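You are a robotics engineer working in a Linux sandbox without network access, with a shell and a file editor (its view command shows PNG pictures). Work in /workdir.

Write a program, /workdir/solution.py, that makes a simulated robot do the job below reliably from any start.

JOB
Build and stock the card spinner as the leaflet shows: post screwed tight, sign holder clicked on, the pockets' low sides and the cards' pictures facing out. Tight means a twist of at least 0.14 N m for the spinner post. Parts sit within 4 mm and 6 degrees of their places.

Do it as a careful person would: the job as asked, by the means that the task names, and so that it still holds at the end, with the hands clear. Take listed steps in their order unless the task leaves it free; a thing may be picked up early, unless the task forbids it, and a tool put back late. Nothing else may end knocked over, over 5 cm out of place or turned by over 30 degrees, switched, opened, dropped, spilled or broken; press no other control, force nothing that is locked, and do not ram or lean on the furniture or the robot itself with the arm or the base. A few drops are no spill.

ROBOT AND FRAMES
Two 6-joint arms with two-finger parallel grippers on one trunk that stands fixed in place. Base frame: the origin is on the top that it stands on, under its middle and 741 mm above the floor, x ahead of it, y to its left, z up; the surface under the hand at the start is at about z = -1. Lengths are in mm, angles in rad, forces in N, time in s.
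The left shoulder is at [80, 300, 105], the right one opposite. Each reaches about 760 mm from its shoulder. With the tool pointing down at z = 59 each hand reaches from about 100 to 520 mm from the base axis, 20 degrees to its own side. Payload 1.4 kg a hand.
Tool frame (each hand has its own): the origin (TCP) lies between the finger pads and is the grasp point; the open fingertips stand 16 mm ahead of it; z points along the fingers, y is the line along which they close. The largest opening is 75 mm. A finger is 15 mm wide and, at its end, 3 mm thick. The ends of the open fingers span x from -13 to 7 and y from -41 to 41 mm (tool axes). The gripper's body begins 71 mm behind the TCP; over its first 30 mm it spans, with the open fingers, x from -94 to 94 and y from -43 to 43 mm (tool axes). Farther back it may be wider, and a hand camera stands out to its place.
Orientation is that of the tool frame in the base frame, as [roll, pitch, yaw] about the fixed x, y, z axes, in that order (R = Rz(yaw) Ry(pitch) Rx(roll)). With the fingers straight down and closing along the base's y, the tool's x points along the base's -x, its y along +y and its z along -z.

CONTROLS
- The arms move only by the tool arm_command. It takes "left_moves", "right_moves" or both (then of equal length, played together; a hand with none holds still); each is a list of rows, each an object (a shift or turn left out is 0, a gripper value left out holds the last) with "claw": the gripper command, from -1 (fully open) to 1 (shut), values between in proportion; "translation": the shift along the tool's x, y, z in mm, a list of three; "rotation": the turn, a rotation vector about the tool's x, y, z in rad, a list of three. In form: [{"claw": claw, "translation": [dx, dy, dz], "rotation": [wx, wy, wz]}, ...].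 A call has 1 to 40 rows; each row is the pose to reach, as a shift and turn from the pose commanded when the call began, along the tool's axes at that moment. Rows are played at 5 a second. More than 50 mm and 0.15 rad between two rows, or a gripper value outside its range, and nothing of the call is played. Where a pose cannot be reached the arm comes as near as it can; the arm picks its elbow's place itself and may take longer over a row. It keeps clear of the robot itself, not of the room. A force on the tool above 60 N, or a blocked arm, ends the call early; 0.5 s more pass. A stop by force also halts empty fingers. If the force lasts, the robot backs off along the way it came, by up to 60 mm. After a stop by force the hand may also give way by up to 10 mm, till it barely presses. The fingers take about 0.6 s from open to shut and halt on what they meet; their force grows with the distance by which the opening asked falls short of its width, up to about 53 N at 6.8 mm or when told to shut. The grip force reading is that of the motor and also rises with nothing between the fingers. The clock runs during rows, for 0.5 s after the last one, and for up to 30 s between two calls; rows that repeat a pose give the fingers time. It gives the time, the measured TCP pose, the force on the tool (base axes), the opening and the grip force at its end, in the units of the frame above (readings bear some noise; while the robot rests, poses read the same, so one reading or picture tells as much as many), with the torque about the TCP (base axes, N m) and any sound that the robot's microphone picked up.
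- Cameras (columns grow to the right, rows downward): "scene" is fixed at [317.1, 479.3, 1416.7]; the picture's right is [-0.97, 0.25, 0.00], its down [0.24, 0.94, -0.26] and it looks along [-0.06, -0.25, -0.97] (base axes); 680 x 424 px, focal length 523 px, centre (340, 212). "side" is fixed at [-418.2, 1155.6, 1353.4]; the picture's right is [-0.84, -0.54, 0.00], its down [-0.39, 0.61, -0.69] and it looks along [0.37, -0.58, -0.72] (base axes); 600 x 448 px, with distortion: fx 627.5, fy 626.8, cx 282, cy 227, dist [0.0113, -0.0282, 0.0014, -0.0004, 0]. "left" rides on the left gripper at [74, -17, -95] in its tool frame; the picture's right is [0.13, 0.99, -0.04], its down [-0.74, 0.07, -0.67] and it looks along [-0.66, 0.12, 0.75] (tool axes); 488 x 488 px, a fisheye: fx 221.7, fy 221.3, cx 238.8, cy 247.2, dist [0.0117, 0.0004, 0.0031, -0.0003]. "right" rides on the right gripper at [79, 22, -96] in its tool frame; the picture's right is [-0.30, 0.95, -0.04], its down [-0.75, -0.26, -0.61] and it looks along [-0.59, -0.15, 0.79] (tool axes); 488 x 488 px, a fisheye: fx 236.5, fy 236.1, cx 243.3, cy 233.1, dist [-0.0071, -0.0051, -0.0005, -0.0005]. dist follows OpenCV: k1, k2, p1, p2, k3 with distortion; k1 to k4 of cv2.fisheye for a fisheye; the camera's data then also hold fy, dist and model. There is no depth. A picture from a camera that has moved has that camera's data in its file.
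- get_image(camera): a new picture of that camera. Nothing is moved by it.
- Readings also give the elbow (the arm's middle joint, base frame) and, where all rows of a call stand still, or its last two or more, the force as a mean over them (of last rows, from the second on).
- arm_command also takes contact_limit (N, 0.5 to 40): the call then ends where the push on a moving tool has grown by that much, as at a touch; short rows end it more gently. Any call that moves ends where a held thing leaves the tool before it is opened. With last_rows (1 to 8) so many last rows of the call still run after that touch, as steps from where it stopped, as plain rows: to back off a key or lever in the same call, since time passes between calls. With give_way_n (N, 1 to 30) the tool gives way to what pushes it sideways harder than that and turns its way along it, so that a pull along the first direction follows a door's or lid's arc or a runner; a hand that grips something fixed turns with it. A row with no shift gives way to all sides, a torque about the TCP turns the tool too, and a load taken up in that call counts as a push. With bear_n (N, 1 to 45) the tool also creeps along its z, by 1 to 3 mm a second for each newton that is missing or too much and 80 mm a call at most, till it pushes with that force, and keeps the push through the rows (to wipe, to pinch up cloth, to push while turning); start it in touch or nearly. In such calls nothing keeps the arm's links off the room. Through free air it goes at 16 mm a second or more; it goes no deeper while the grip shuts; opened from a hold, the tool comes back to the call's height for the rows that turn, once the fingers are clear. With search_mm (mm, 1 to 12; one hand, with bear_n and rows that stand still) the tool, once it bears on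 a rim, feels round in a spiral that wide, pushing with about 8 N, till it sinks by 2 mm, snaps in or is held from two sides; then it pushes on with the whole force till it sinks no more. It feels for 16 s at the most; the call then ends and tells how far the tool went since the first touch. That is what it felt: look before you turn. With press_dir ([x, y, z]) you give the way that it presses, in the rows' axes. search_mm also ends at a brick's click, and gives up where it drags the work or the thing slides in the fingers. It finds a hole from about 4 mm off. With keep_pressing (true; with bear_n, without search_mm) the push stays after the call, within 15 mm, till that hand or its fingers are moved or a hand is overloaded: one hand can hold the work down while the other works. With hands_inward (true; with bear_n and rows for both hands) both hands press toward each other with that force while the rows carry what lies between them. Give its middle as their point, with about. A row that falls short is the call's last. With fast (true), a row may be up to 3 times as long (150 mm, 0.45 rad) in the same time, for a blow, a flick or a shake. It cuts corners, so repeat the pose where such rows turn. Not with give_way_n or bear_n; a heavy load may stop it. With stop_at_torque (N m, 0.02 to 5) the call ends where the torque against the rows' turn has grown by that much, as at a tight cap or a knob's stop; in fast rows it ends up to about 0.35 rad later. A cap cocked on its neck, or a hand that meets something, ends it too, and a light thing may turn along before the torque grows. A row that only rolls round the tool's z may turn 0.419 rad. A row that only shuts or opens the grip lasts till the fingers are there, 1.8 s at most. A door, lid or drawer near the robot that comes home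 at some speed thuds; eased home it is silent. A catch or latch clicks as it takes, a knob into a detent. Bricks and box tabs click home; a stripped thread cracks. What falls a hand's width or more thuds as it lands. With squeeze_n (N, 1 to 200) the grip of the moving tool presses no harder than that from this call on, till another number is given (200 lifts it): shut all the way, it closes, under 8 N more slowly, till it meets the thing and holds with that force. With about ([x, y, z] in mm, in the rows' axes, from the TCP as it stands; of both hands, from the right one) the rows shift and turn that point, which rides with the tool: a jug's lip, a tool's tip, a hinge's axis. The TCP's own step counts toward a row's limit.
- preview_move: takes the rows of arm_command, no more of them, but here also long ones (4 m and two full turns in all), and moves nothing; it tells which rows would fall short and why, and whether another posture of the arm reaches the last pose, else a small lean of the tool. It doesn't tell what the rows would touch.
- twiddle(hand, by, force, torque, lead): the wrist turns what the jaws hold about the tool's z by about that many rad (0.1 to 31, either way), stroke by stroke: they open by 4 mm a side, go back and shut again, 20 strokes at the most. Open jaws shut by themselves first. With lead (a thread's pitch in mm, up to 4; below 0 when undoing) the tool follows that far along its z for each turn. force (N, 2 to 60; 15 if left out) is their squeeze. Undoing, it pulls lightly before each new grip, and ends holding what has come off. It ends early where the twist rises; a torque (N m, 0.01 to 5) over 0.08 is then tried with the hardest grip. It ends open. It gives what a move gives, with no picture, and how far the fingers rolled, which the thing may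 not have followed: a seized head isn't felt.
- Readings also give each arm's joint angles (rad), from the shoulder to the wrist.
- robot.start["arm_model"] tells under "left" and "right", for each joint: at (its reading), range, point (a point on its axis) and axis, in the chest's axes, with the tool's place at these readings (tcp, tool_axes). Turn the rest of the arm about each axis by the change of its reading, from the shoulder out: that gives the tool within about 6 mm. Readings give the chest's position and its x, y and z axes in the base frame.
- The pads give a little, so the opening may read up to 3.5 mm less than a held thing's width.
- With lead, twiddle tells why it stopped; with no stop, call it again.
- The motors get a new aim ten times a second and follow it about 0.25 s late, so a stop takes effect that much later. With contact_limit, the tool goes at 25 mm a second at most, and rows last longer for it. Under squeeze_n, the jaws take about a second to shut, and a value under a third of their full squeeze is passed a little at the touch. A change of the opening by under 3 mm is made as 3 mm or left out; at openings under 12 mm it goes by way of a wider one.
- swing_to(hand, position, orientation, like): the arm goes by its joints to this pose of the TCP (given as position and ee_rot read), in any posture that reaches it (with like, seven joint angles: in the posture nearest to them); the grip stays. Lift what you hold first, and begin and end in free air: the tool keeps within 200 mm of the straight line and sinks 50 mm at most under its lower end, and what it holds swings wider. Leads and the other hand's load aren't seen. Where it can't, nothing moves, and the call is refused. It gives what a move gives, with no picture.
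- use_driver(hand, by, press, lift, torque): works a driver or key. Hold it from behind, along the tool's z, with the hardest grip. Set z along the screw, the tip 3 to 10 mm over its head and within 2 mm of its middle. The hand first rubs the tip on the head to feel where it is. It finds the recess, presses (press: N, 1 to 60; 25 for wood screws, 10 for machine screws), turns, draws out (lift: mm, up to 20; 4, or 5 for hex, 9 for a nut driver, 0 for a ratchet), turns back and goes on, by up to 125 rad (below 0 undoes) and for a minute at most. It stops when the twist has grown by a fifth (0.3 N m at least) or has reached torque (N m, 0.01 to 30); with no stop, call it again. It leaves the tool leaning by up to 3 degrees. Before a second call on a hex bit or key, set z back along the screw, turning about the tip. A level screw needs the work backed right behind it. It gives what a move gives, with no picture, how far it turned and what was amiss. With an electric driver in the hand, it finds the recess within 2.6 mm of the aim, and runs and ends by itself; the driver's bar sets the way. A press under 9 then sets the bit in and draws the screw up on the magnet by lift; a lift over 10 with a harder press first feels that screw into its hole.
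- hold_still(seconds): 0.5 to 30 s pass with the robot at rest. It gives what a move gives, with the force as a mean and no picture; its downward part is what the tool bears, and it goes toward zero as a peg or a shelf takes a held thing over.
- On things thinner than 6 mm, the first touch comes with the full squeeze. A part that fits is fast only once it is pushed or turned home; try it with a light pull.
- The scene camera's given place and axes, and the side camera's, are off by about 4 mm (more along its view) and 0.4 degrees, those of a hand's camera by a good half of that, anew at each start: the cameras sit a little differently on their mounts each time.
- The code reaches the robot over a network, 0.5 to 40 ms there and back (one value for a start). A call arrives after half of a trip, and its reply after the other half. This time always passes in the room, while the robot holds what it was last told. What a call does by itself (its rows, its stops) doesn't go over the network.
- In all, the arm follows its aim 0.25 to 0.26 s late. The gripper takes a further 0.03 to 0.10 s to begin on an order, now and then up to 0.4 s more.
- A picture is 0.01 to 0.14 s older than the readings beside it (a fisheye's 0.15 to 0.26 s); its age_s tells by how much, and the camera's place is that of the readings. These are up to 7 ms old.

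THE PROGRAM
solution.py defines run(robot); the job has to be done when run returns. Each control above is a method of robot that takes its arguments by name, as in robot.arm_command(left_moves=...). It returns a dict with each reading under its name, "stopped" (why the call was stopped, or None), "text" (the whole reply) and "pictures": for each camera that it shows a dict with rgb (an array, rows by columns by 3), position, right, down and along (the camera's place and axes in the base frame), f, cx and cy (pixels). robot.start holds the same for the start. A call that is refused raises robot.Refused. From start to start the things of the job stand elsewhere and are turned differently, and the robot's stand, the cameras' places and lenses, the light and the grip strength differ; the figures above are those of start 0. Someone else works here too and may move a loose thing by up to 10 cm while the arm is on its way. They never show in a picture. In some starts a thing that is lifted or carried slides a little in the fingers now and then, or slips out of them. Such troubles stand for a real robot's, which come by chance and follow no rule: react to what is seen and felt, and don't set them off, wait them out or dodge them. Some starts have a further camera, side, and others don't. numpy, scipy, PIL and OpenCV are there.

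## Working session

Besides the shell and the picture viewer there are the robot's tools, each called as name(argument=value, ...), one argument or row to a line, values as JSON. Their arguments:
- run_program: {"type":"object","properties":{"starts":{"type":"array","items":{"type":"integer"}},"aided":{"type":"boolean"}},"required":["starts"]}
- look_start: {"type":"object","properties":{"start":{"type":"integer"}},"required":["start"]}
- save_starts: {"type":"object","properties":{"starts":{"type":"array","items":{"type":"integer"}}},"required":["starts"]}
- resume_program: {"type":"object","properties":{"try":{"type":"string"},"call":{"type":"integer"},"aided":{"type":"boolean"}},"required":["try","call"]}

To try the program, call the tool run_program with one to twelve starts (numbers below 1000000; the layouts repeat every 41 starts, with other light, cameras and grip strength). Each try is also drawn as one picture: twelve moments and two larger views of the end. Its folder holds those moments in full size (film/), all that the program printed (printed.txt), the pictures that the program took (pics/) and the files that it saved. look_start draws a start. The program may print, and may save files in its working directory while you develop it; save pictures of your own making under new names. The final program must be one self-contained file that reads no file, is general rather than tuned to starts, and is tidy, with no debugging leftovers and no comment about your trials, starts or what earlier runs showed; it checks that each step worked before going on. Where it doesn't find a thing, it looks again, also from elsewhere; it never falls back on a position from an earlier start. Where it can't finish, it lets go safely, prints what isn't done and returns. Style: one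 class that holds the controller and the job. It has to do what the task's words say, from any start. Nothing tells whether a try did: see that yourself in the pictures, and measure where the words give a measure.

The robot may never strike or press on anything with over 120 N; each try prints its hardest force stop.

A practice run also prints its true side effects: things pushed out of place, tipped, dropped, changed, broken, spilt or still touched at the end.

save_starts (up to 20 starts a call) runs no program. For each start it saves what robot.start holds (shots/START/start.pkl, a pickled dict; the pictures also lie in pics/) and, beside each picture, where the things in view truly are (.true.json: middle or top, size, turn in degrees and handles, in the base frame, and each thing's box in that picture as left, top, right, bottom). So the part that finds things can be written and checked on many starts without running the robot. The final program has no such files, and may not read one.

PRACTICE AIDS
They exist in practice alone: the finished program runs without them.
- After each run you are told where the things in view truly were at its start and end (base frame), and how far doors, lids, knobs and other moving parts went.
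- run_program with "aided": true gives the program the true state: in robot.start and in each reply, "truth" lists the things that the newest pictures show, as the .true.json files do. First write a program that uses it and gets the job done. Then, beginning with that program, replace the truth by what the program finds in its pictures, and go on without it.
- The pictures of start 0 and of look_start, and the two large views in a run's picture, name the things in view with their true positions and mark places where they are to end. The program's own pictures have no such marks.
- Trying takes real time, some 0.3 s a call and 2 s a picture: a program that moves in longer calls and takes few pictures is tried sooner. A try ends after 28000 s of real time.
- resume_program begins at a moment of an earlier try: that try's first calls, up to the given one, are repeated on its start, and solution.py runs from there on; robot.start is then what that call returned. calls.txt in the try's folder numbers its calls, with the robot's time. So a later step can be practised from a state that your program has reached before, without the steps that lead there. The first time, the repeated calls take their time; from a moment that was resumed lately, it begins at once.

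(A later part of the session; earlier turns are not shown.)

```bash
cd /workdir && cat src/q_job.py
```

```text
    # ------------------------------------------------------------------------ handling a part

    def root(self, thing):
        return self.root(thing.on) if thing.on else thing

    def as_one(self, thing):
        """The shape, in a thing's frame, of all that it is joined to, and the other bodies."""
        parts = self.stack(self.root(thing))
        return joined([(part.kind.shape, inverse(thing.pose) @ part.pose) for part in parts]), self.bodies(*parts)

    def refit_stack(self, root, views):
        """Measures where the rack or the spinner stands, and how the turntable is turned, in the
        view that shows it best. Tells whether it is still about where it was."""
        turning = self.turntable.on is root
        base = self.turntable if turning else root
        (shape, bodies), spread = self.as_one(base), [2, 2, 0.3, 0, 0, 0.01 + 0.04 * turning, 0]
        turns = [turn(2, angle * DEG) for angle in (range(-32, 33, 8) if turning else [0])]
        shifts = [shift(x, y) for x, y in itertools.product(range(-16, 17, 8), repeat=2)]

        def likelihood(each):
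            return 1 - norm(difference(each.pose, base.pose) * [0.01, 0.01, 0, 0, 0, 0.2])

        found = base
        for trials in (turns, shifts, turns):
            found = max([fit([view], shape, found.pose @ trial, spread, bodies) for view in views for trial in trials],
                        key=lambda each: each.share * max(each.count - 70, 0) ** 0.3 * likelihood(each))
            plog('stack', [v.call for v in views], [], found.share, found.count, 'moved', (difference(found.pose, base.pose) * [1, 1, 1, 57, 57, 57])[[0, 1, 2, 5]].round(1), dev_err(base.kind, found.pose))  #D
            if trials is turns and found.share * likelihood(found) > 0.44:
                break
        if found.count > 80 and found.share * likelihood(found) > 0.29:
            self.relocate(root, shift(*difference(found.pose, base.pose)[:3]) @ root.pose)
            self.relocate(base, found.pose)
            return True
        return False

    def refit(self, thing, views):
        """Measures a resting thing afresh, unless it is hidden; tells whether it may still be there.
        The farther it seems to have shifted, the more clearly it has to show."""
        if self.root(thing) is self.foot:
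            return self.refit_stack(self.foot, views)
        flat, leaning = len(thing.kind.yaws) > 1 or lean(thing.pose) > 1, thing.kind.name == "card"
        stand = upright(thing.pose[:3, 3], heading(thing.pose))
        poses = [thing.pose] + [stand @ turn(1, angle * DEG) for angle in range(-6, 7, 3) if leaning]
        poses = [shift(x, y) @ pose for pose in poses for x, y in itertools.product((0, -4, 4, -8, 8), repeat=2)]

        def shifted(each):
            return norm(difference(each.pose, thing.pose)[:2])

        spread = [1.2, 1.2, 0.5, 0, 0.03 * leaning, 0.015 * flat, 0]
        if self.measure(thing, views, spread, pivot=stand).count < 30:
            return True
        found = self.measure(thing, views, spread, poses, stand,
                             lambda each: each.share * each.count ** 0.3 * (1 - 0.02 * shifted(each)))
        plog('REFIT', thing.kind.name, found.share, found.count, shifted(found))  #D
        there = found.share > 0.22 + 0.025 * shifted(found)
        self.relocate(thing, found.pose if there else thing.pose)
        return there

    def holds(self, hand, kind):
        """Whether the fingers are as far apart as a kind of part is thick."""
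        return max(kind.thickness - 4, 1) < self.arms[hand].gap < kind.thickness + 2.5

    def check_hold(self, hand, kind):
        if not self.holds(hand, kind):
            raise RuntimeError(f"the {kind.name} is not between the fingers")

    def take_hold(self, hand, thing, grip):
        """Grips a thing, after a last look at it."""
        arm, kind = self.arms[hand], thing.kind
        clear = inverse(thing.pose) @ self.way_out(hand, kind, thing.pose, grip, [thing])[1]
        if not self.travel(hand, self.motors(hand, thing.pose @ clear), kind.opening):
            raise RuntimeError(f"there is no way to the {kind.name}")
        if not self.refit(thing, [self.look(hand)]):
            raise RuntimeError(f"the {kind.name} is no longer where it was")
        self.settle(hand, thing.pose @ clear, PAD * UP, 1.5)
        self.glide(hand, [shift(z=4) @ thing.pose @ grip])
        self.settle(hand, thing.pose @ grip, PAD * UP, 0.8)
        self.move_fingers(hand, 0, kind.squeeze)
        self.check_hold(hand, kind)
        slip = to_vector(inverse(self.tool(hand)) @ thing.pose @ grip)
        arm.held, arm.in_hand = thing, to_pose(slip * [1, 0, 1, 0, 1, 0]) @ inverse(grip)

    def lift(self, hand):
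        """Lifts a thing that has just been gripped out of its seat. Where it binds, the soft arm lags
        and is aimed farther; a thing that is stuck fast is put back."""
        arm, thing = self.arms[hand], self.arms[hand].held
        arm.load, free = thing.kind.weight, shift(z=thing.kind.rise) @ thing.pose
        while norm(arm.bias) < 25:
            self.glide(hand, [free @ inverse(arm.in_hand)], 30)
            miss = difference(free, self.tool(hand) @ arm.in_hand)[:3]
            plog('LIFT', thing.kind.name, miss.round(1), arm.bias.round(1))  #D
            if miss[2] < 6:
                thing.on = None
                return self.check_hold(hand, thing.kind)
            arm.bias = arm.bias + miss * [0.6, 0.6, 1]
        self.slide_home(hand, thing.pose)
        self.let_go(hand)
        raise RuntimeError(f"the {thing.kind.name} does not come free")

    def carry(self, hand, tool):
        """Takes a held thing to where the tool has a pose."""
        arm = self.arms[hand]
        arrived = self.travel(hand, self.motors(hand, tool))
        arm.held.pose = self.tool(hand) @ arm.in_hand
        self.check_hold(hand, arm.held.kind)
        if not arrived:
            raise RuntimeError(f"there is no way for the {arm.held.kind.name}")

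    def anchor(self, seat, views):
        """Makes views agree on where a seat is, and takes its place as the first of them shows it."""
        root, eye = self.root(seat.on), views[0].pose
        if not self.refit_stack(root, views):
            raise RuntimeError(f"the {root.kind.name} is no longer where it was")
        mouth, (shape, bodies) = seat.on.pose @ seat.pose @ shift(z=seat.depth), self.as_one(seat.on)
        sway = 0.6 + (mouth[2, 3] - root.pose[2, 3] > 150)
        for view, (spread, within) in itertools.product(views, ((2.0, np.inf), (sway, 65))):
            seen = fit([view], shape, seat.on.pose, [spread] * 3 + [0] * 4, bodies, mouth, within)
            plog('  anchor', view.hand, seen.share, seen.count, difference(seat.on.pose, seen.pose)[:3].round(1))  #D
            view.pose = shift(*difference(seat.on.pose, seen.pose)[:3]) @ view.pose
        back = eye @ inverse(views[0].pose)
        self.relocate(root, back @ root.pose)
        for view in views:
            view.pose = back @ view.pose
        plog('stack own', dev_err(seat.on.kind, seat.on.pose), 'anchor')  #D

    def sight_in(self, hand, seat, hands):
        """Measures the pose of a held thing against its seat, by the cameras of some hands. It may
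        have slid and turned in the fingers."""
        arm = self.arms[hand]
        thing, views = arm.held, [self.look(each) for each in hands]
        self.check_hold(hand, thing.kind)
        thing.pose, pads = self.tool(hand) @ arm.in_hand, self.tool(hand) @ shift(z=PAD)
        self.anchor(seat, views)
        if seat.on.kind.name == "pocket":
            seat.on.pose = self.measure(seat.on, views, [0.5, 0.5, 0, 0, 0, 0.015, 0]).pose
        spread = [1.5, 1.0, 1.5, 0.006, 0.025, 0.006 + 0.03 * (thing is self.turntable), 0]

        def merit(each):
            fingers = apply(inverse(each.pose) @ pads, np.outer((-8, 0, 7), UP))
            return each.share * each.count ** 0.2 * (distance_to(thing.kind.shape, fingers).min() < 3)

        found = self.measure(thing, views, spread, pivot=pads)
        for most in (16, 48):
            slides = [shift(z=-drop) @ pads @ turn(1, angle * DEG) @ inverse(pads) @ thing.pose
                      for drop in range(-10, 21, 5) for angle in range(-most, most + 1, 8)]
            slid = self.measure(thing, views, spread, slides, pads, merit)
            plog('SLID', thing.kind.name, merit(found), merit(slid), (difference(slid.pose, found.pose) * [1, 1, 1, 57, 57, 57]).round(1)) if merit(slid) > merit(found) * (1 + 2 / np.sqrt(found.count + 1)) else 0  #D
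            found = slid if merit(slid) > merit(found) * (1 + 2 / np.sqrt(found.count + 1)) else found
            if found.share > 0.38:
                break
        if found.share < 0.28:
            raise RuntimeError(f"the {thing.kind.name} cannot be made out in the fingers")
        thing.pose, arm.in_hand = found.pose, inverse(self.tool(hand)) @ found.pose

    def seen_from(self, goal, hand):
        """Where a held thing is, in the frame of its goal."""
        return (inverse(goal) @ self.tool(hand) @ self.arms[hand].in_hand)[:3, 3]

    def line_up(self, hand, seat, hands):
        """Brings a held thing just over the mouth of its seat."""
        arm = self.arms[hand]
        hover = seat.pose @ shift(arm.held.kind.stand_off, 0, seat.depth + HOVER)
        for _ in range(3):
            self.sight_in(hand, seat, hands)
            miss = difference(arm.held.pose, seat.on.pose @ hover)
            if norm(miss * [1, 1, 0.3, 30, 30, 30]) < 1.2:
                break
            tool = seat.on.pose @ hover @ inverse(arm.in_hand)
            joints = self.motors(hand, tool)
            if joint_room(joints) < -0.04 or self.clearance(hand, joints, touching=[arm.held, seat.on]) < -7:
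                raise RuntimeError(f"the {arm.held.kind.name} has turned in the fingers")
            self.settle(hand, tool, arm.in_hand[:3, 3], 0.6)

    def enter(self, hand, goal, depth):
        """Lowers a held thing in short steps into the mouth of a seat, which begins a depth over
        the goal. Tells whether it got in, and did not come down on the rim."""
        arm, aim = self.arms[hand], depth + HOVER
        mouth = depth - self.size * (STUD - SPINDLE) * arm.held.kind.on_spindle
        grip, inside = inverse(arm.in_hand), max(mouth - 5, 0.55 * mouth)
        self.glide(hand, [goal @ shift(z=aim + 3) @ grip], 30, squeeze_n=arm.held.kind.squeeze)
        for aim in np.arange(aim, inside - 7, -3):
            self.glide(hand, [goal @ shift(z=aim) @ grip], 20)
            x, y, height = self.seen_from(goal, hand)
            if height - aim > 4.5 or height < inside - 2:
                break
            if aim >= mouth:
                arm.bias = np.clip(arm.bias - 0.5 * goal[:3, :3] @ [x, y, 0], -8, 8)
                DEV.miss = [round(x, 1), round(y, 1)]  #D
        if height > inside:
            self.play(hand, [arm.aim], press=2 - arm.load)
        plog('PECK', arm.held.kind.name, DEV.miss, self.seen_from(goal, hand).round(1), 'aim', aim, 'mouth', mouth); DEV.miss = []  #D
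        return self.seen_from(goal, hand)[2] < inside

    def slide_home(self, hand, goal):
        """Pushes a thing that is in the mouth of its seat down to its goal; tells whether it is well in.
        On the spindle it is held lightly, swayed where it rides on the shoulder, and turned where it binds."""
        arm, kind, binds = self.arms[hand], self.arms[hand].held.kind, 0
        height, press, side = self.seen_from(goal, hand)[2], -arm.load, np.cross(self.tool(hand)[:3, 1], UP)
        well_in = kind.depth - 20 if kind.on_spindle else 5 if arm.held is self.holder else 3
        while press < 9:
            lower = (shift(*side * SWAYS[binds] * (height > well_in)) @ goal @ shift(z=max(height - 7, -2))
                     @ turn(2, 12 * DEG * np.sin(2 * binds)))
            self.glide(hand, [lower @ inverse(arm.in_hand)], 20, press=press,
                       squeeze_n=11 if kind.on_spindle else kind.squeeze)
            before, height = height, self.seen_from(goal, hand)[2]
            if height < 2.5 and press > 2:
                break
            if kind.on_spindle and before - height < 3.5 and height > 4 and binds < len(SWAYS) - 1:
                binds += 1
                plog('ROCK', height, self.seen_from(goal, hand))  #D
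            elif before - height < 2 or height < 2.5:
                press += 2.5
        plog('HOME', self.seen_from(goal, hand).round(1), press)  #D
        return height < well_in

    def insert(self, hand, seat):
        """Carries a held thing to its seat and puts it in, with the other hand watching: from another
        side in each round. If a flat thing meets the rim, it may just yield in the fingers; a look tells."""
        arm, thing = self.arms[hand], self.arms[hand].held
        above = seat.on.pose @ seat.pose @ shift(thing.kind.stand_off, 0, self.headroom(seat))
        self.carry(hand, above @ inverse(arm.in_hand))
        if not seat.depth:
            self.settle(hand, shift(z=-6) @ above @ inverse(arm.in_hand), arm.in_hand[:3, 3], 1.5)
            self.slide_home(hand, seat.on.pose @ seat.pose)
            return
        half = min(thing.kind.shape.corners[:, 1].max(), 44) * (thing.kind.name in ("pocket", "card"))
        mouth = apply(seat.on.pose @ seat.pose, [(8, y, seat.depth + 2) for y in (-half, 0, half)])
        avoid = [apply(above, (0, y, 80)) for y in (-250, 250) if thing.kind.loose]    # it shows little edge on
        hands, doubtful = [hand], False
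        for places in SEARCH - [thing.kind.stand_off / 5, 0]:
            avoid.append((self.tool(hands[-1]) @ self.arms[hands[-1]].mount)[:3, 3])
            if self.aim_camera(OTHER[hand], mouth, 180, self.bodies(), avoid, 0.4):
                hands = [hand, OTHER[hand]]
            self.line_up(hand, seat, hands)
            for x, y in places:
                goal = seat.on.pose @ seat.pose @ shift(x, y)
                if self.enter(hand, goal, seat.depth) and self.slide_home(hand, goal):
                    if doubtful:
                        self.sight_in(hand, seat, hands)
                        plog('DOUBT', self.seen_from(goal, hand).round(1))  #D
                    if not doubtful or norm(self.seen_from(goal, hand)) < 7:
                        return
                    break
                self.check_hold(hand, thing.kind)
                doubtful = thing.kind.loose
            self.glide(hand, [shift(z=self.headroom(seat) - self.seen_from(goal, hand)[2]) @ self.tool(hand)])
        raise RuntimeError(f"the {thing.kind.name} does not go in")

    def let_go(self, hand):
        """Opens the fingers and draws them clear of the thing that they held."""
        arm = self.arms[hand]
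        thing, arm.held, arm.load = arm.held, None, 0.0
        self.play(hand, [arm.aim])
        self.play(hand, [(arm.aim + 2 * arm.joints) / 3])    # so that the hand does not spring when it opens
        pose = self.tool(hand) @ arm.in_hand
        self.move_fingers(hand, thing.kind.opening)
        self.glide(hand, [self.way_out(hand, thing.kind, pose, inverse(arm.in_hand), [thing, thing.on])[1]])

    def is_seated(self, hand, thing, seat):
        """Whether a thing that was let go is all the way down in its seat. If it stands higher or
        askew, its pose is set right; if it is not there at all, that is an error."""
        views = [self.look(each) for each in (hand, OTHER[hand])]
        if seat.depth:
            self.anchor(seat, views)
        spread, leans = [1.5, 1.5, 2, 0.02, 0.02, 0.02, 0], (0, 3, 6) if thing.kind.name == "card" else [0]
        found = self.measure(thing, views, spread, [thing.pose @ turn(1, angle * DEG) for angle in leans])
        others = [self.measure(thing, views, spread, [thing.pose @ shift(z=height) @ turn(1, angle * DEG)
                                                      for height in np.arange(5, seat.depth + 6, 5) for angle in leans])]
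        if thing.kind.name in ("pocket", "card"):
            askew = [thing.pose @ shift(z=seat.depth / 2) @ turn(0, along * DEG) @ turn(1, across * DEG)
                     for along in (-17, -9, 0, 9, 17) for across in (-16, -8, 0, 8, 16)]
            others.append(self.measure(thing, views, [2, 2, 3, 0.05, 0.05, 0.02, 0], askew))
        for other in others:
            found = other if other.share > 1.15 * found.share and other.count > 0.7 * found.count else found
        miss = to_vector(inverse(thing.pose) @ found.pose)
        plog('DONE', thing.kind.name, found.share, found.count, others[-1].share, (to_vector(inverse(thing.pose) @ found.pose) * [1, 1, 1, 57, 57, 57]).round(1), dev_err(thing.kind, thing.pose), self.heard)  #D
        if found.share < 0.2:
            thing.on = None
            raise RuntimeError(f"the {thing.kind.name} is not in its seat")
        seated = miss[2] <= 4 and abs(miss[3]) < 5 * DEG and abs(miss[4]) < (5 + max(leans)) * DEG
        thing.pose = thing.pose if seated else found.pose
        return seated
```

```bash
cd /workdir && cat src/r_steps.py src/n_ctrl.py
```

```text
    # ------------------------------------------------------------------------ the job's steps

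    def arc(self, hand, grip):
        """The longest clockwise run of grips, around the post's axis, that a hand can go through."""
        grips = [turn(2, angle * DEG) @ grip for angle in range(0, -360, -6)]
        axis = shift(*self.post.pose[:3, 3])
        free = [self.strain(hand, axis @ each, self.post.kind.opening, [self.post]) < 4 for each in grips]
        runs = itertools.groupby(zip(free * 2, grips * 2), key=lambda pair: pair[0])
        run = max(([each for _, each in pairs] for reached, pairs in runs if reached), key=len, default=[])
        return run[max(0, len(run) // 2 - 15):][:31]

    def twist_exceeds(self, torque, sureness=4.0):
        """Whether the mean of some of the latest twists is over a torque, by a multiple of its noise.
        The first turns go freely, and show the joints' friction."""
        excess = np.array(self.twists[:-25:-1]) - np.median(self.twists[:50]) - torque
        return any((excess.cumsum() > sureness * TWIST_NOISE * np.sqrt(np.arange(len(excess)) + 1))[1:])

    def screw_on(self, hand):
        """Turns the held post on its stud, stroke by stroke, till it is tight; tells whether it is.
        Once it binds the strokes are short, for the foot may turn along; then it is pressed down harder."""
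        arm, post, press = self.arms[hand], self.post, 4.0
        arc = self.arc(hand, shift(z=THREAD / 2) @ inverse(arm.in_hand))
        if len(arc) < 7:
            raise RuntimeError("the hand has no room to turn the post")
        first = min(np.argmin([norm(difference(grip, self.tool(hand))[3:]) for grip in arc]), len(arc) - 4)
        for left in range(480 // len(arc), -1, -1):
            aims, binding = [self.motors(hand, shift(*post.pose[:3, 3] + arm.bias) @ grip) for grip in arc], 0
            for end in range(first + 3, len(arc), 3):
                self.play(hand, aims[end - 2:end + 1], press=press)
                self.twists.append(self.reply[hand + "_torque"][2])
                tight, binding = self.twist_exceeds(TIGHT, min(left, 4)), binding + self.twist_exceeds(TIGHT / 2)
                if tight or binding > 3:
                    break
            plog('TWIST', press, np.array(self.twists[-((end - first) // 3):]) - np.median(self.twists[:50]))  #D
            self.play(hand, [arm.aim], press=0)
            self.move_fingers(hand, post.kind.opening)
            before = self.turntable.pose
            if not self.refit_stack(self.foot, [self.look(each) for each in HANDS]):
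                raise RuntimeError("the foot has slid away")
            plog('STANDING', tr('post'), tr('foot'))  #D
            if tight:
                return True
            if norm(difference(self.turntable.pose, before)[3:]) > 0.15:
                press = min(press + 6, 16)
            self.play(hand, aims[end::-1], press=0)
            self.settle(hand, shift(*post.pose[:3, 3]) @ arc[0], PAD * UP, 1.6)
            self.move_fingers(hand, 0)
            first = 0
        return False

    def click_on(self, hand):
        """Presses the held holder down, harder and harder, as far as the wrist can in this posture.
        Tells whether it was heard to snap on."""
        arm = self.arms[hand]
        for press in np.arange(6, min(52, MOST_GIVE / abs(give(hand, arm.aim)).max()), 3):
            if self.heard & CLICKS or not self.play(hand, [arm.aim], press=press):
                break
        plog('PRESS', press, self.seen_from(self.holder.pose, hand), self.heard)  #D
        self.play(hand, [arm.aim], press=0)
        return bool(self.heard & CLICKS)

    def spin(self, spun, angle):
        """Turns the turntable, by a pocket or a card on it, or the sign in its cup toward an angle."""
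        hand, part, grip, steps = self.plan_spin(spun, angle)
        if len(steps) < 2:
            raise RuntimeError(f"no hand can turn the {spun.kind.name}")
        plog('SPIN', hand, part.kind.name, angle / DEG, steps[-1] / DEG)  #D
        self.take_hold(hand, part, grip)
        grip = inverse(spun.pose) @ self.tool(hand)
        tools = [spun.pose @ turn(2, step) @ grip for step in steps[-1] * eased(1.5 * len(steps))]
        self.play(hand, [self.motors(hand, shift(*self.arms[hand].bias) @ tool) for tool in tools], press=1.5)
        self.relocate(spun, spun.pose @ turn(2, steps[-1]))
        self.let_go(hand)
        self.refit(spun, [self.look(hand)])

    def swivel(self, hand, seat):
        """Turns the lightly held sign upright in the fingers: its stem's end rests against the side
        of the holder, and the hand pushes on round that point as hard as it takes."""
        arm, goal = self.arms[hand], seat.on.pose @ seat.pose
        grip = swivelled(inverse(arm.in_hand), seat.swivel)
        ahead = unit((goal @ grip @ arm.in_hand - goal)[:3, 3] * [1, 1, 0])
        tool = shift(*(seat.depth - 13) * UP - 16 * self.size * ahead) @ goal @ grip
        length, slant, force = apply(grip, PAD * UP)[2], abs(seat.swivel), 0.5

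        def leaning(angle, back=0.0):
            return shift(*length * (np.cos(angle) - 1) * UP - (length * np.sin(angle) + back) * ahead) @ tool

        self.carry(hand, leaning(slant, 14))
        self.settle(hand, leaning(slant, 8), PAD * UP, 1.0)
        while slant > -force * DEG and force < 5:
            joints = self.motors(hand, shift(*arm.bias) @ leaning(slant - 3 * DEG))
            way = np.cos(slant / 2) * ahead + np.sin(slant / 2) * UP
            self.play(hand, [joints + force * give(hand, joints, way)] * 2, squeeze_n=2)
            behind = (apply(tool, PAD * UP) - apply(self.tool(hand), PAD * UP)) @ ahead
            before, slant = slant, min(slant, np.arcsin(np.clip(behind / length, -1, 1)))
            force += 0.4 * (before - slant < 2 * DEG)
            plog('SWIVEL', slant / DEG, force)  #D
        arm.in_hand = inverse(swivelled(grip, -np.sign(seat.swivel) * (slant + force * DEG)))
        self.glide(hand, [leaning(slant, 6), shift(z=28) @ leaning(slant, 8)], 30, squeeze_n=self.sign.kind.squeeze)

    def carry_out(self, move):
        """Takes a part to a seat, or farther into the one that it is in, makes it fast, and checks that
        it sits there."""
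        hand, thing, seat = move.hand, move.thing, move.seat
        plog('MOVE', thing.kind.name, hand, move.cost, 'to', seat.on.kind.name, 'pitch', round(np.arctan2(-move.grip[2, 0], -move.grip[2, 2]) / DEG), apply(move.grip, PAD * UP).round(), 'swivel', round(seat.swivel / DEG), 'call', DEV.calls, 't', self.reply['time_s'])  #D
        if self.root(thing) is self.foot:
            self.take_hold(hand, thing, move.grip)
            self.slide_home(hand, seat.on.pose @ seat.pose)
        else:
            if not self.arms[hand].held:
                self.take_hold(hand, thing, move.grip)
                self.lift(hand)
            if seat.swivel:
                self.swivel(hand, seat)
            self.heard.clear()
            self.insert(hand, seat)
        thing.pose, thing.on, thing.move = seat.on.pose @ seat.pose, seat.on if seat.depth else None, move
        if thing is self.post and seat.on is self.foot:
            thing.pose = thing.pose @ shift(z=-self.size * THREAD)
            fast = self.screw_on(hand)
        else:
            fast = seat.on is not self.post or self.click_on(hand)
        self.let_go(hand)
        if not (self.is_seated(hand, thing, seat) and fast):
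            thing.on = None if thing.kind.loose else thing.on
            raise RuntimeError(f"the {thing.kind.name} is not home yet")
        thing.home = self.root(thing) is self.foot
        if seat.on.kind.name == "pocket":
            thing.kind = self.kinds["stocked card"]

    def recover(self, thing):
        """After a mishap, takes the arms clear and finds the spinner and a part afresh."""
        for hand, arm in self.arms.items():
            if arm.held and arm.held.on:
                self.let_go(hand)
            elif not (arm.held and self.holds(hand, arm.held.kind)):
                arm.held, arm.load = None, 0.0
                self.move_fingers(hand, min(arm.gap + 14, OPEN))
        self.park_both()
        self.find_again(self.foot)
        if thing.kind.loose and self.root(thing) is self.foot:    # a loose fit is not forced, but put in anew
            thing.on = None
        if self.root(thing) is not self.foot and not any(arm.held for arm in self.arms.values()):
            self.find_again(self.root(thing))

    def mount(self, parts):
        """Puts all the parts of one kind on the spinner."""
        mishaps = 0
        while waiting := [part for part in parts if not part.home]:
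            move = self.next_move(waiting)
            if move.cost == np.inf:
                raise RuntimeError(f"no hand can take the {waiting[0].kind.name} to its place")
            try:
                if move.spin:
                    self.spin(self.spun_for(move.thing), move.spin)
                else:
                    self.carry_out(move)
            except RuntimeError as mishap:
                plog('MISHAP', mishap, 'call', DEV.calls); dev_state(self, 'mishap%d' % DEV.calls)  #D
                mishaps += 1
                if mishaps > MISHAPS:
                    raise
                print(f"Looking again: {mishap}.")
                self.recover(move.thing)
            self.park_both()
            DEV.n += 1; dev_state(self, '%s%d' % (parts[0].kind.name.split()[-1], len(waiting)) + 's' * bool(move.spin))  #D

    def park_both(self):
        for hand in HANDS * 2:
            if not self.arms[hand].held:
                self.park(hand)

    def steps(self):
        """The leaflet's steps, each with its parts."""
        return {"the bearing on the foot": [self.bearing], "the turntable on the bearing": [self.turntable],
                "the post screwed tight": [self.post], "the pockets in their slots": self.pockets,
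                "the cards in the pockets": self.cards, "the holder clicked on": [self.holder],
                "the sign in its holder": [self.sign]}

    def give_up(self):
        """Sets down what a hand still holds, and takes the arms clear."""
        for hand, arm in self.arms.items():
            if arm.held and not arm.held.on and self.holds(hand, arm.held.kind):
                move = self.plan_held(hand, [])
                with contextlib.suppress(RuntimeError):
                    if move.cost < np.inf:
                        self.insert(hand, move.seat)
                pose = self.tool(hand) @ arm.in_hand
                with contextlib.suppress(RuntimeError):
                    self.slide_home(hand, shift(z=self.floor - pose[2, 3]) @ pose)    # till it rests on something
            if arm.held:
                self.let_go(hand)
        self.park_both()

    def build(self):
        """Goes through the steps, and tells what is not done at the end."""
        try:
            self.park_both()
            for parts in self.steps().values():
                self.mount(parts)
        except Exception as trouble:    # whatever it is, the hands let go safely
            plog(traceback.format_exc()); dev_state(self, 'fail')  #D
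            print(f"Stopping: {trouble}.")
            with contextlib.suppress(RuntimeError, self.robot.Refused):
                self.give_up()
        undone = [step for step, parts in self.steps().items() if not all(part.home for part in parts)]
        print(f"Not done: {', '.join(undone)}." if undone else "The spinner is built and stocked.")


# ---------------------------------------------------------------------------- the robot and its job

OPEN, HOVER = 75.0, 6.0
TOP_MIDDLE, TOP_EXTENT = (300, 0), (330, 820)    # the part of the top that the hands reach
# Rounds of places, off the middle of a seat, at which a part is tried.
SEARCH = 1.5 * np.array([[(0, 0), (0, 1), (0, -1)], [(0, 0), (1, 0), (-1, 0)], [(0, 0), (1, 1), (-1, -1)],
                         [(0, 0), (1, -1), (-1, 1)], [(0, 2), (0, -2), (2, 0)]])
SWAYS = (0.0, 2.5, -2.5, 4.5, -4.5, 0.0)
TIGHT, TWIST_NOISE = 0.14, 0.033    # N m
MOST_GIVE = 0.4    # rad: how far a motor may lag behind its aim
CLICKS = {"snap", "click"}
MISHAPS = 4    # how many are put right in one step of the job before it is given up
REST = np.array([0.0, -0.35, 0.1, 1.3, 0.0, 0.0])
PARKED = np.array([0.0, -0.55, -0.05, 1.4, 0.0, 0.0])
FIRST = operator.itemgetter(0)
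OTHER = {"left": "right", "right": "left"}
MIRROR = {"left": np.ones(6), "right": np.array([-1.0, 1, 1, 1, -1, -1])}
# High postures of the left arm, between the arms' roots, from which it overlooks the top.
OVERLOOKS = np.array([(-0.6, -0.1, 0.2, 1.4, 0.6, 1.2), (-0.7, 0.1, -0.4, 1.3, -0.2, 1.5),
                      (-0.4, -0.3, 0.4, 0.8, -0.3, 0.6), (0.0, -0.4, 0.3, 1.4, -0.6, -0.6),
                      (0.0, -0.5, 0.2, 1.4, -0.5, -1.1), (-0.4, -0.2, 0.1, 1.3, -0.4, -1.1),
                      (-0.5, 0.2, -0.6, 1.4, -0.2, -1.1), (-0.3, -0.1, 0.1, 1.4, 0.8, -1.5),
                      (-0.4, -0.2, 0.2, 1.4, 0.7, -0.9), REST])


class SpinnerJob:
    """Drives the arms, keeps track of the parts, and builds the spinner."""

    def __init__(self, robot):
        self.robot = robot
        self.arms = {hand: SimpleNamespace(error=arm_error(hand, np.zeros(15)), swing=None, held=None,
                                           load=0.0, bias=np.zeros(3), space=[None])
                     for hand in HANDS}
        self.size, self.floor, self.things, self.twists, self.heard = 0.94, -5.0, [], [], set()
        self.kinds, self.rng = kit(self.size), np.random.default_rng(0)
        self.note(robot.start)
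        for arm in self.arms.values():
            arm.aim, arm.sent, arm.press = arm.joints, arm.read, 0.0

    # ------------------------------------------------------------------------ moving

    def note(self, reply):
        """Takes over a reply's readings."""
        self.reply = reply
        self.heard |= {sound for sound in CLICKS if sound in reply.get("text", "").partition("heard:")[2]}
        for hand, arm in self.arms.items():
            arm.read = shift(*reply[hand + "_position"])
            arm.read[:3, :3] = Rotation.from_euler("xyz", reply[hand + "_ee_rot"]).as_matrix()
            arm.joints, arm.gap = solve(hand, arm.read), reply[hand + "_finger_gap"]
            swing = arm.joints[0]
            arm.swing = np.clip(swing if arm.swing is None else arm.swing,
                                swing - FIRST_JOINT_PLAY, swing + FIRST_JOINT_PLAY)

    def sag(self, hand, joints):
        return sag(hand, joints, self.arms[hand].load)

    def bent(self, hand):
        """The joint angles with the play and sag that the motors do not see."""
        arm = self.arms[hand]
        return np.r_[arm.swing, arm.joints[1:]] + self.sag(hand, arm.joints)

    def tool(self, hand):
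        """Where the tool truly is."""
        return true_pose(hand, self.bent(hand), self.arms[hand].error)

    def motors(self, hand, tool):
        """The motor angles at which the tool truly has a pose."""
        error = self.arms[hand].error
        joints = solve(hand, inverse(error.root) @ tool)
        return joints - error.joints - self.sag(hand, joints)

    def play(self, hand, aims, gap=None, press=None, **options):
        """Commands a series of motor angles; tells whether the arm followed to the end.

        The soft joints are aimed so far beyond them that they bear what is held, or press down."""
        arm, steps = self.arms[hand], []
        press = -arm.load if press is None else press
        sent, force = arm.sent, arm.press
        for aim in aims + aims[-1:] * int(abs(press - force) / 3 + 1 - len(aims)):
            force += np.clip(press - force, -3, 3)
            beyond = np.clip(aim + force * give(hand, aim), JOINT_LOW, JOINT_HIGH)
            way = difference(forward(hand, beyond), sent)
            count = int(max(norm(way[:3]) / 49, norm(way[3:]) / 0.147)) + 1
            for _ in range(count):
                sent = nudged(sent, way / count)
                steps.append((aim, sent, force))
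        claw = {} if gap is None else {"claw": float(1 - 2 * gap / OPEN)}
        for first in range(0, len(steps), 40):
            vectors = [to_vector(inverse(arm.sent) @ step[1]).tolist() for step in steps[first:first + 40]]
            rows = [{"translation": vector[:3], "rotation": vector[3:], **claw} for vector in vectors]
            self.note(self.robot.arm_command(**{hand + "_moves": rows}, **options))
            arm.aim, arm.sent, arm.press = steps[first + len(rows) - 1]
            dev_call(self, hand, len(rows))  #D
            if self.reply["stopped"] or "out of reach" in self.reply["text"]:
                self.aim_afresh(hand)
                return False
        return True

    def aim_afresh(self, hand):
        """Makes the present pose the commanded one, from which later rows count."""
        arm = self.arms[hand]
        arm.aim = np.clip(arm.joints, JOINT_LOW, JOINT_HIGH)
        arm.sent, arm.press = forward(hand, arm.aim), 0.0
        angles = Rotation.from_matrix(arm.sent[:3, :3]).as_euler("xyz")
        self.note(self.robot.swing_to(hand=hand, position=arm.sent[:3, 3].tolist(),
                                      orientation=angles.tolist()))
        dev_call(self, hand, 0)  #D

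    def follow(self, hand, postures, pace=1.0, **options):
        """Moves by the joints through postures, easing in and out."""
        aims, start = [], self.arms[hand].aim
        for goal in postures:
            poses = [forward(hand, joints) for joints in np.linspace(start, goal, 9)]
            steps = np.array([difference(*pair) for pair in zip(poses, poses[1:])])
            rows = 8 * max(norm(steps[:, :3]).max() / 45, norm(steps[:, 3:]).max() / 0.135) / pace
            aims += [start + (goal - start) * part for part in eased(rows)]
            start = goal
        return self.play(hand, aims, **options)

    def glide(self, hand, tools, speed=50.0, **options):
        """Moves the tool along straight lines through poses."""
        arm, aims = self.arms[hand], []
        start = forward(hand, arm.aim)
        for tool in tools:
            joints = self.motors(hand, shift(*arm.bias) @ tool)
            if joint_room(joints) < -0.1:
                raise RuntimeError("a pose is out of reach")
            way = difference(forward(hand, joints), start)
            rows = max(5 * norm(way[:3]) / speed, norm(way[3:]) / 0.1)
            aims += [solve(hand, nudged(start, way * part)) for part in eased(rows)]
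            start = nudged(start, way)
        return self.play(hand, aims, **options)

    def settle(self, hand, tool, point, tolerance=0.5, stroke=4.0):
        """Brings a point of the tool's frame to its place. Each try comes from above, so that the
        joints' friction leaves the same miss, and the next one allows for it."""
        arm = self.arms[hand]
        for attempt in range(7):
            miss = apply(tool, point) - apply(self.tool(hand), point)
            if attempt: DEV.miss.append(miss.round(1))  #D
            if attempt:
                if norm(miss * [1, 1, 0.4]) < tolerance:
                    break
                arm.bias = np.clip(arm.bias + miss * (1.0 if attempt == 1 else 0.7), -8, 8)
            self.glide(hand, [shift(z=stroke) @ tool, tool], 30)
        plog('   settle', *DEV.miss, 'bias', self.arms[hand].bias.round(1)); DEV.miss = []  #D

    def move_fingers(self, hand, gap, squeeze=200):
        self.play(hand, [self.arms[hand].aim] * 4, gap, press=0, squeeze_n=squeeze)

    # ------------------------------------------------------------------------ looking

    def look(self, hand):
        """A view through a hand's camera, once the arm has come to rest."""
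        before = self.tool(hand)  #D
        self.note(self.robot.hold_still(seconds=0.5))
        DEV.log.append(('look', hand, self.arms[hand].aim.copy(), self.arms[hand].joints.copy(), {k: v for k, v in self.reply.items() if k not in ('pictures', 'truth')}, difference(self.tool(hand), before)))  #D
        picture = self.robot.get_image(camera=hand)["pictures"][hand]
        view = SimpleNamespace(hand=hand, rgb=np.array(picture["rgb"]), lens=lens_of(picture),
                               mount=inverse(self.arms[hand].read) @ camera_pose(picture),
                               joints=self.bent(hand),
                               stance={each: (self.bent(each), self.arms[each].gap) for each in HANDS})
        dev_view(self, view)  #D
        return self.situate(prepare(view))

    def situate(self, view):
        """Works out where a view was taken from, and where the arms were."""
        arm = self.arms[view.hand]
        arm.mount = nudged(view.mount, arm.error.mount)
        view.pose = true_pose(view.hand, view.joints, arm.error) @ arm.mount
        pads = itertools.product((-20, -15, -10), view.stance[view.hand][1] * np.array([-0.5, 0.5]),
                                 (-25, -30, -35, -40))
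        view.finger_pixels = project(view.lens, apply(inverse(arm.mount), list(pads)))
        view.robot = []
        for hand, (joints, gap) in view.stance.items():
            error = self.arms[hand].error
            view.robot += arm_bodies(hand, joints + error.joints, gap, error.root)
        return view

    def calibrate(self, views):
        """Finds the arms' errors from views, and the places of the room that these show."""
        matches = match_views(views)
        errors = calibrate(views, matches)
        for hand in HANDS:
            self.arms[hand].error = errors[hand]
            plog(hand, errors[hand].joints / DEG, errors[hand].root[:3, 3], errors[hand].mount[:3], len(matches[0]))  #D
        for view in views:
            self.situate(view)
        return point_cloud(views, matches)

    def overlook(self):
        """Raises both hands and takes views of the whole top."""
        for hand, arm in self.arms.items():
            raised = solve(hand, nudged(arm.read, np.r_[0, 0, 45, -0.14 * chain(hand, arm.joints)[1][1]]))
            self.follow(hand, [np.minimum(raised, JOINT_HIGH), np.r_[arm.joints[0], REST[1:]]], gap=OPEN)
        for hand in HANDS:
            self.follow(hand, [REST])
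            self.aim_afresh(hand)
        views = []
        for hand in HANDS:
            for posture in OVERLOOKS:
                self.follow(hand, [posture * MIRROR[hand]])
                views.append(self.look(hand))
        return views
```

```bash
cd /workdir && dev/tt 061_start458 "fit .* sign|SPIN|REFIT|MOVE|MISHAP|STATE|SWIVEL|DONE" 200 | tail -40
```

```text
STATE pocket1 764
MOVE card left 1.53 to pocket pitch 40 0. 0. 102. swivel 0 call 764 t 1282.2
REFIT card 0.64 139 0.69
DONE card 0.55 160 0.42 0.3 0.4 0.7 -0.3 1.1 -0.3 err -2. 2.3 -4.3 yaw -1 tilt 3.0/1 set
STATE card5 807
SPIN left pocket -60 -60.0
STATE card4s 823
MOVE card left 1.79 to pocket pitch 40 0. 0. 102. swivel 0 call 823 t 1402.9
REFIT card 0.64 136 1.3
DONE card 0.57 182 0.44 0.2 0.2 0.8 -0.3 1.5 -0.8 err -2. 2.5 -4.9 yaw 0 tilt 3.0/1 set
STATE card4 869
SPIN left pocket -72 -72.0
STATE card3s 885
MOVE card left 1.86 to pocket pitch 40 0. 0. 102. swivel 0 call 885 t 1526.8
REFIT card 0.68 137 1.21
DONE card 0.63 182 0.51 -0.1 0.1 0.2 -0.4 2.2 -0.8 err -1.2 3.7 -4.8 yaw 1 tilt 3.0/0 set
STATE card3 930
SPIN left pocket -72 -72.0
STATE card2s 948
MOVE card left 2.19 to pocket pitch 40 0. 0. 102. swivel 0 call 948 t 1653.2
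REFIT card 0.68 137 0.97
DONE card 0.64 175 0.5 0.4 0.6 0.6 0.1 1.2 -0.9 err -2.2 2.7 -4.5 yaw 1 tilt 3.0/2 set
STATE card2 1013
SPIN left stocked card -60 -60.0
STATE card1s 1035
MOVE card left 2.03 to pocket pitch 40 0. 0. 92. swivel 0 call 1035 t 1806.7
REFIT card 0.77 111 3.69
DONE card 0.63 145 0.45 -0.6 0.9 0.1 -0.3 2.3 0. err -3.1 3.1 -3.5 yaw -0 tilt 3.0/0 set
STATE card1 1080
MOVE holder left 0.72 to post pitch 32 0. 0. 19. swivel 0 call 1080 t 1891.3
REFIT holder 0.63 75 1.82
DONE holder 0.62 140 0.62 -0.1 -0.1 -0. -0.2 0.3 -0. err -3.5 1.7 -2.3 tilt 0.0/0 {snap}
STATE holder1 1137
MOVE sign left 1.54 to holder pitch 40 0. 0. 46. swivel 0 call 1137 t 1978.0
fit 168 sign 1140 share 0.3 154 d -3.1 -0.8 -0.2 0. -0. 1.4 err 4.6 3.7 -2.9 yaw -20 tilt 0.0/0
fit 169 sign 1140 share 0.3 0.33 155 d 0.7 0.3 0. -0. 0. 1.5 err 4.1 5.2 -2.7 yaw -20 tilt 0.0/0
REFIT sign 0.33 155 3.37
MISHAP the sign is not between the fingers call 1149
STATE mishap1149 1149
STATE fail 1212
```

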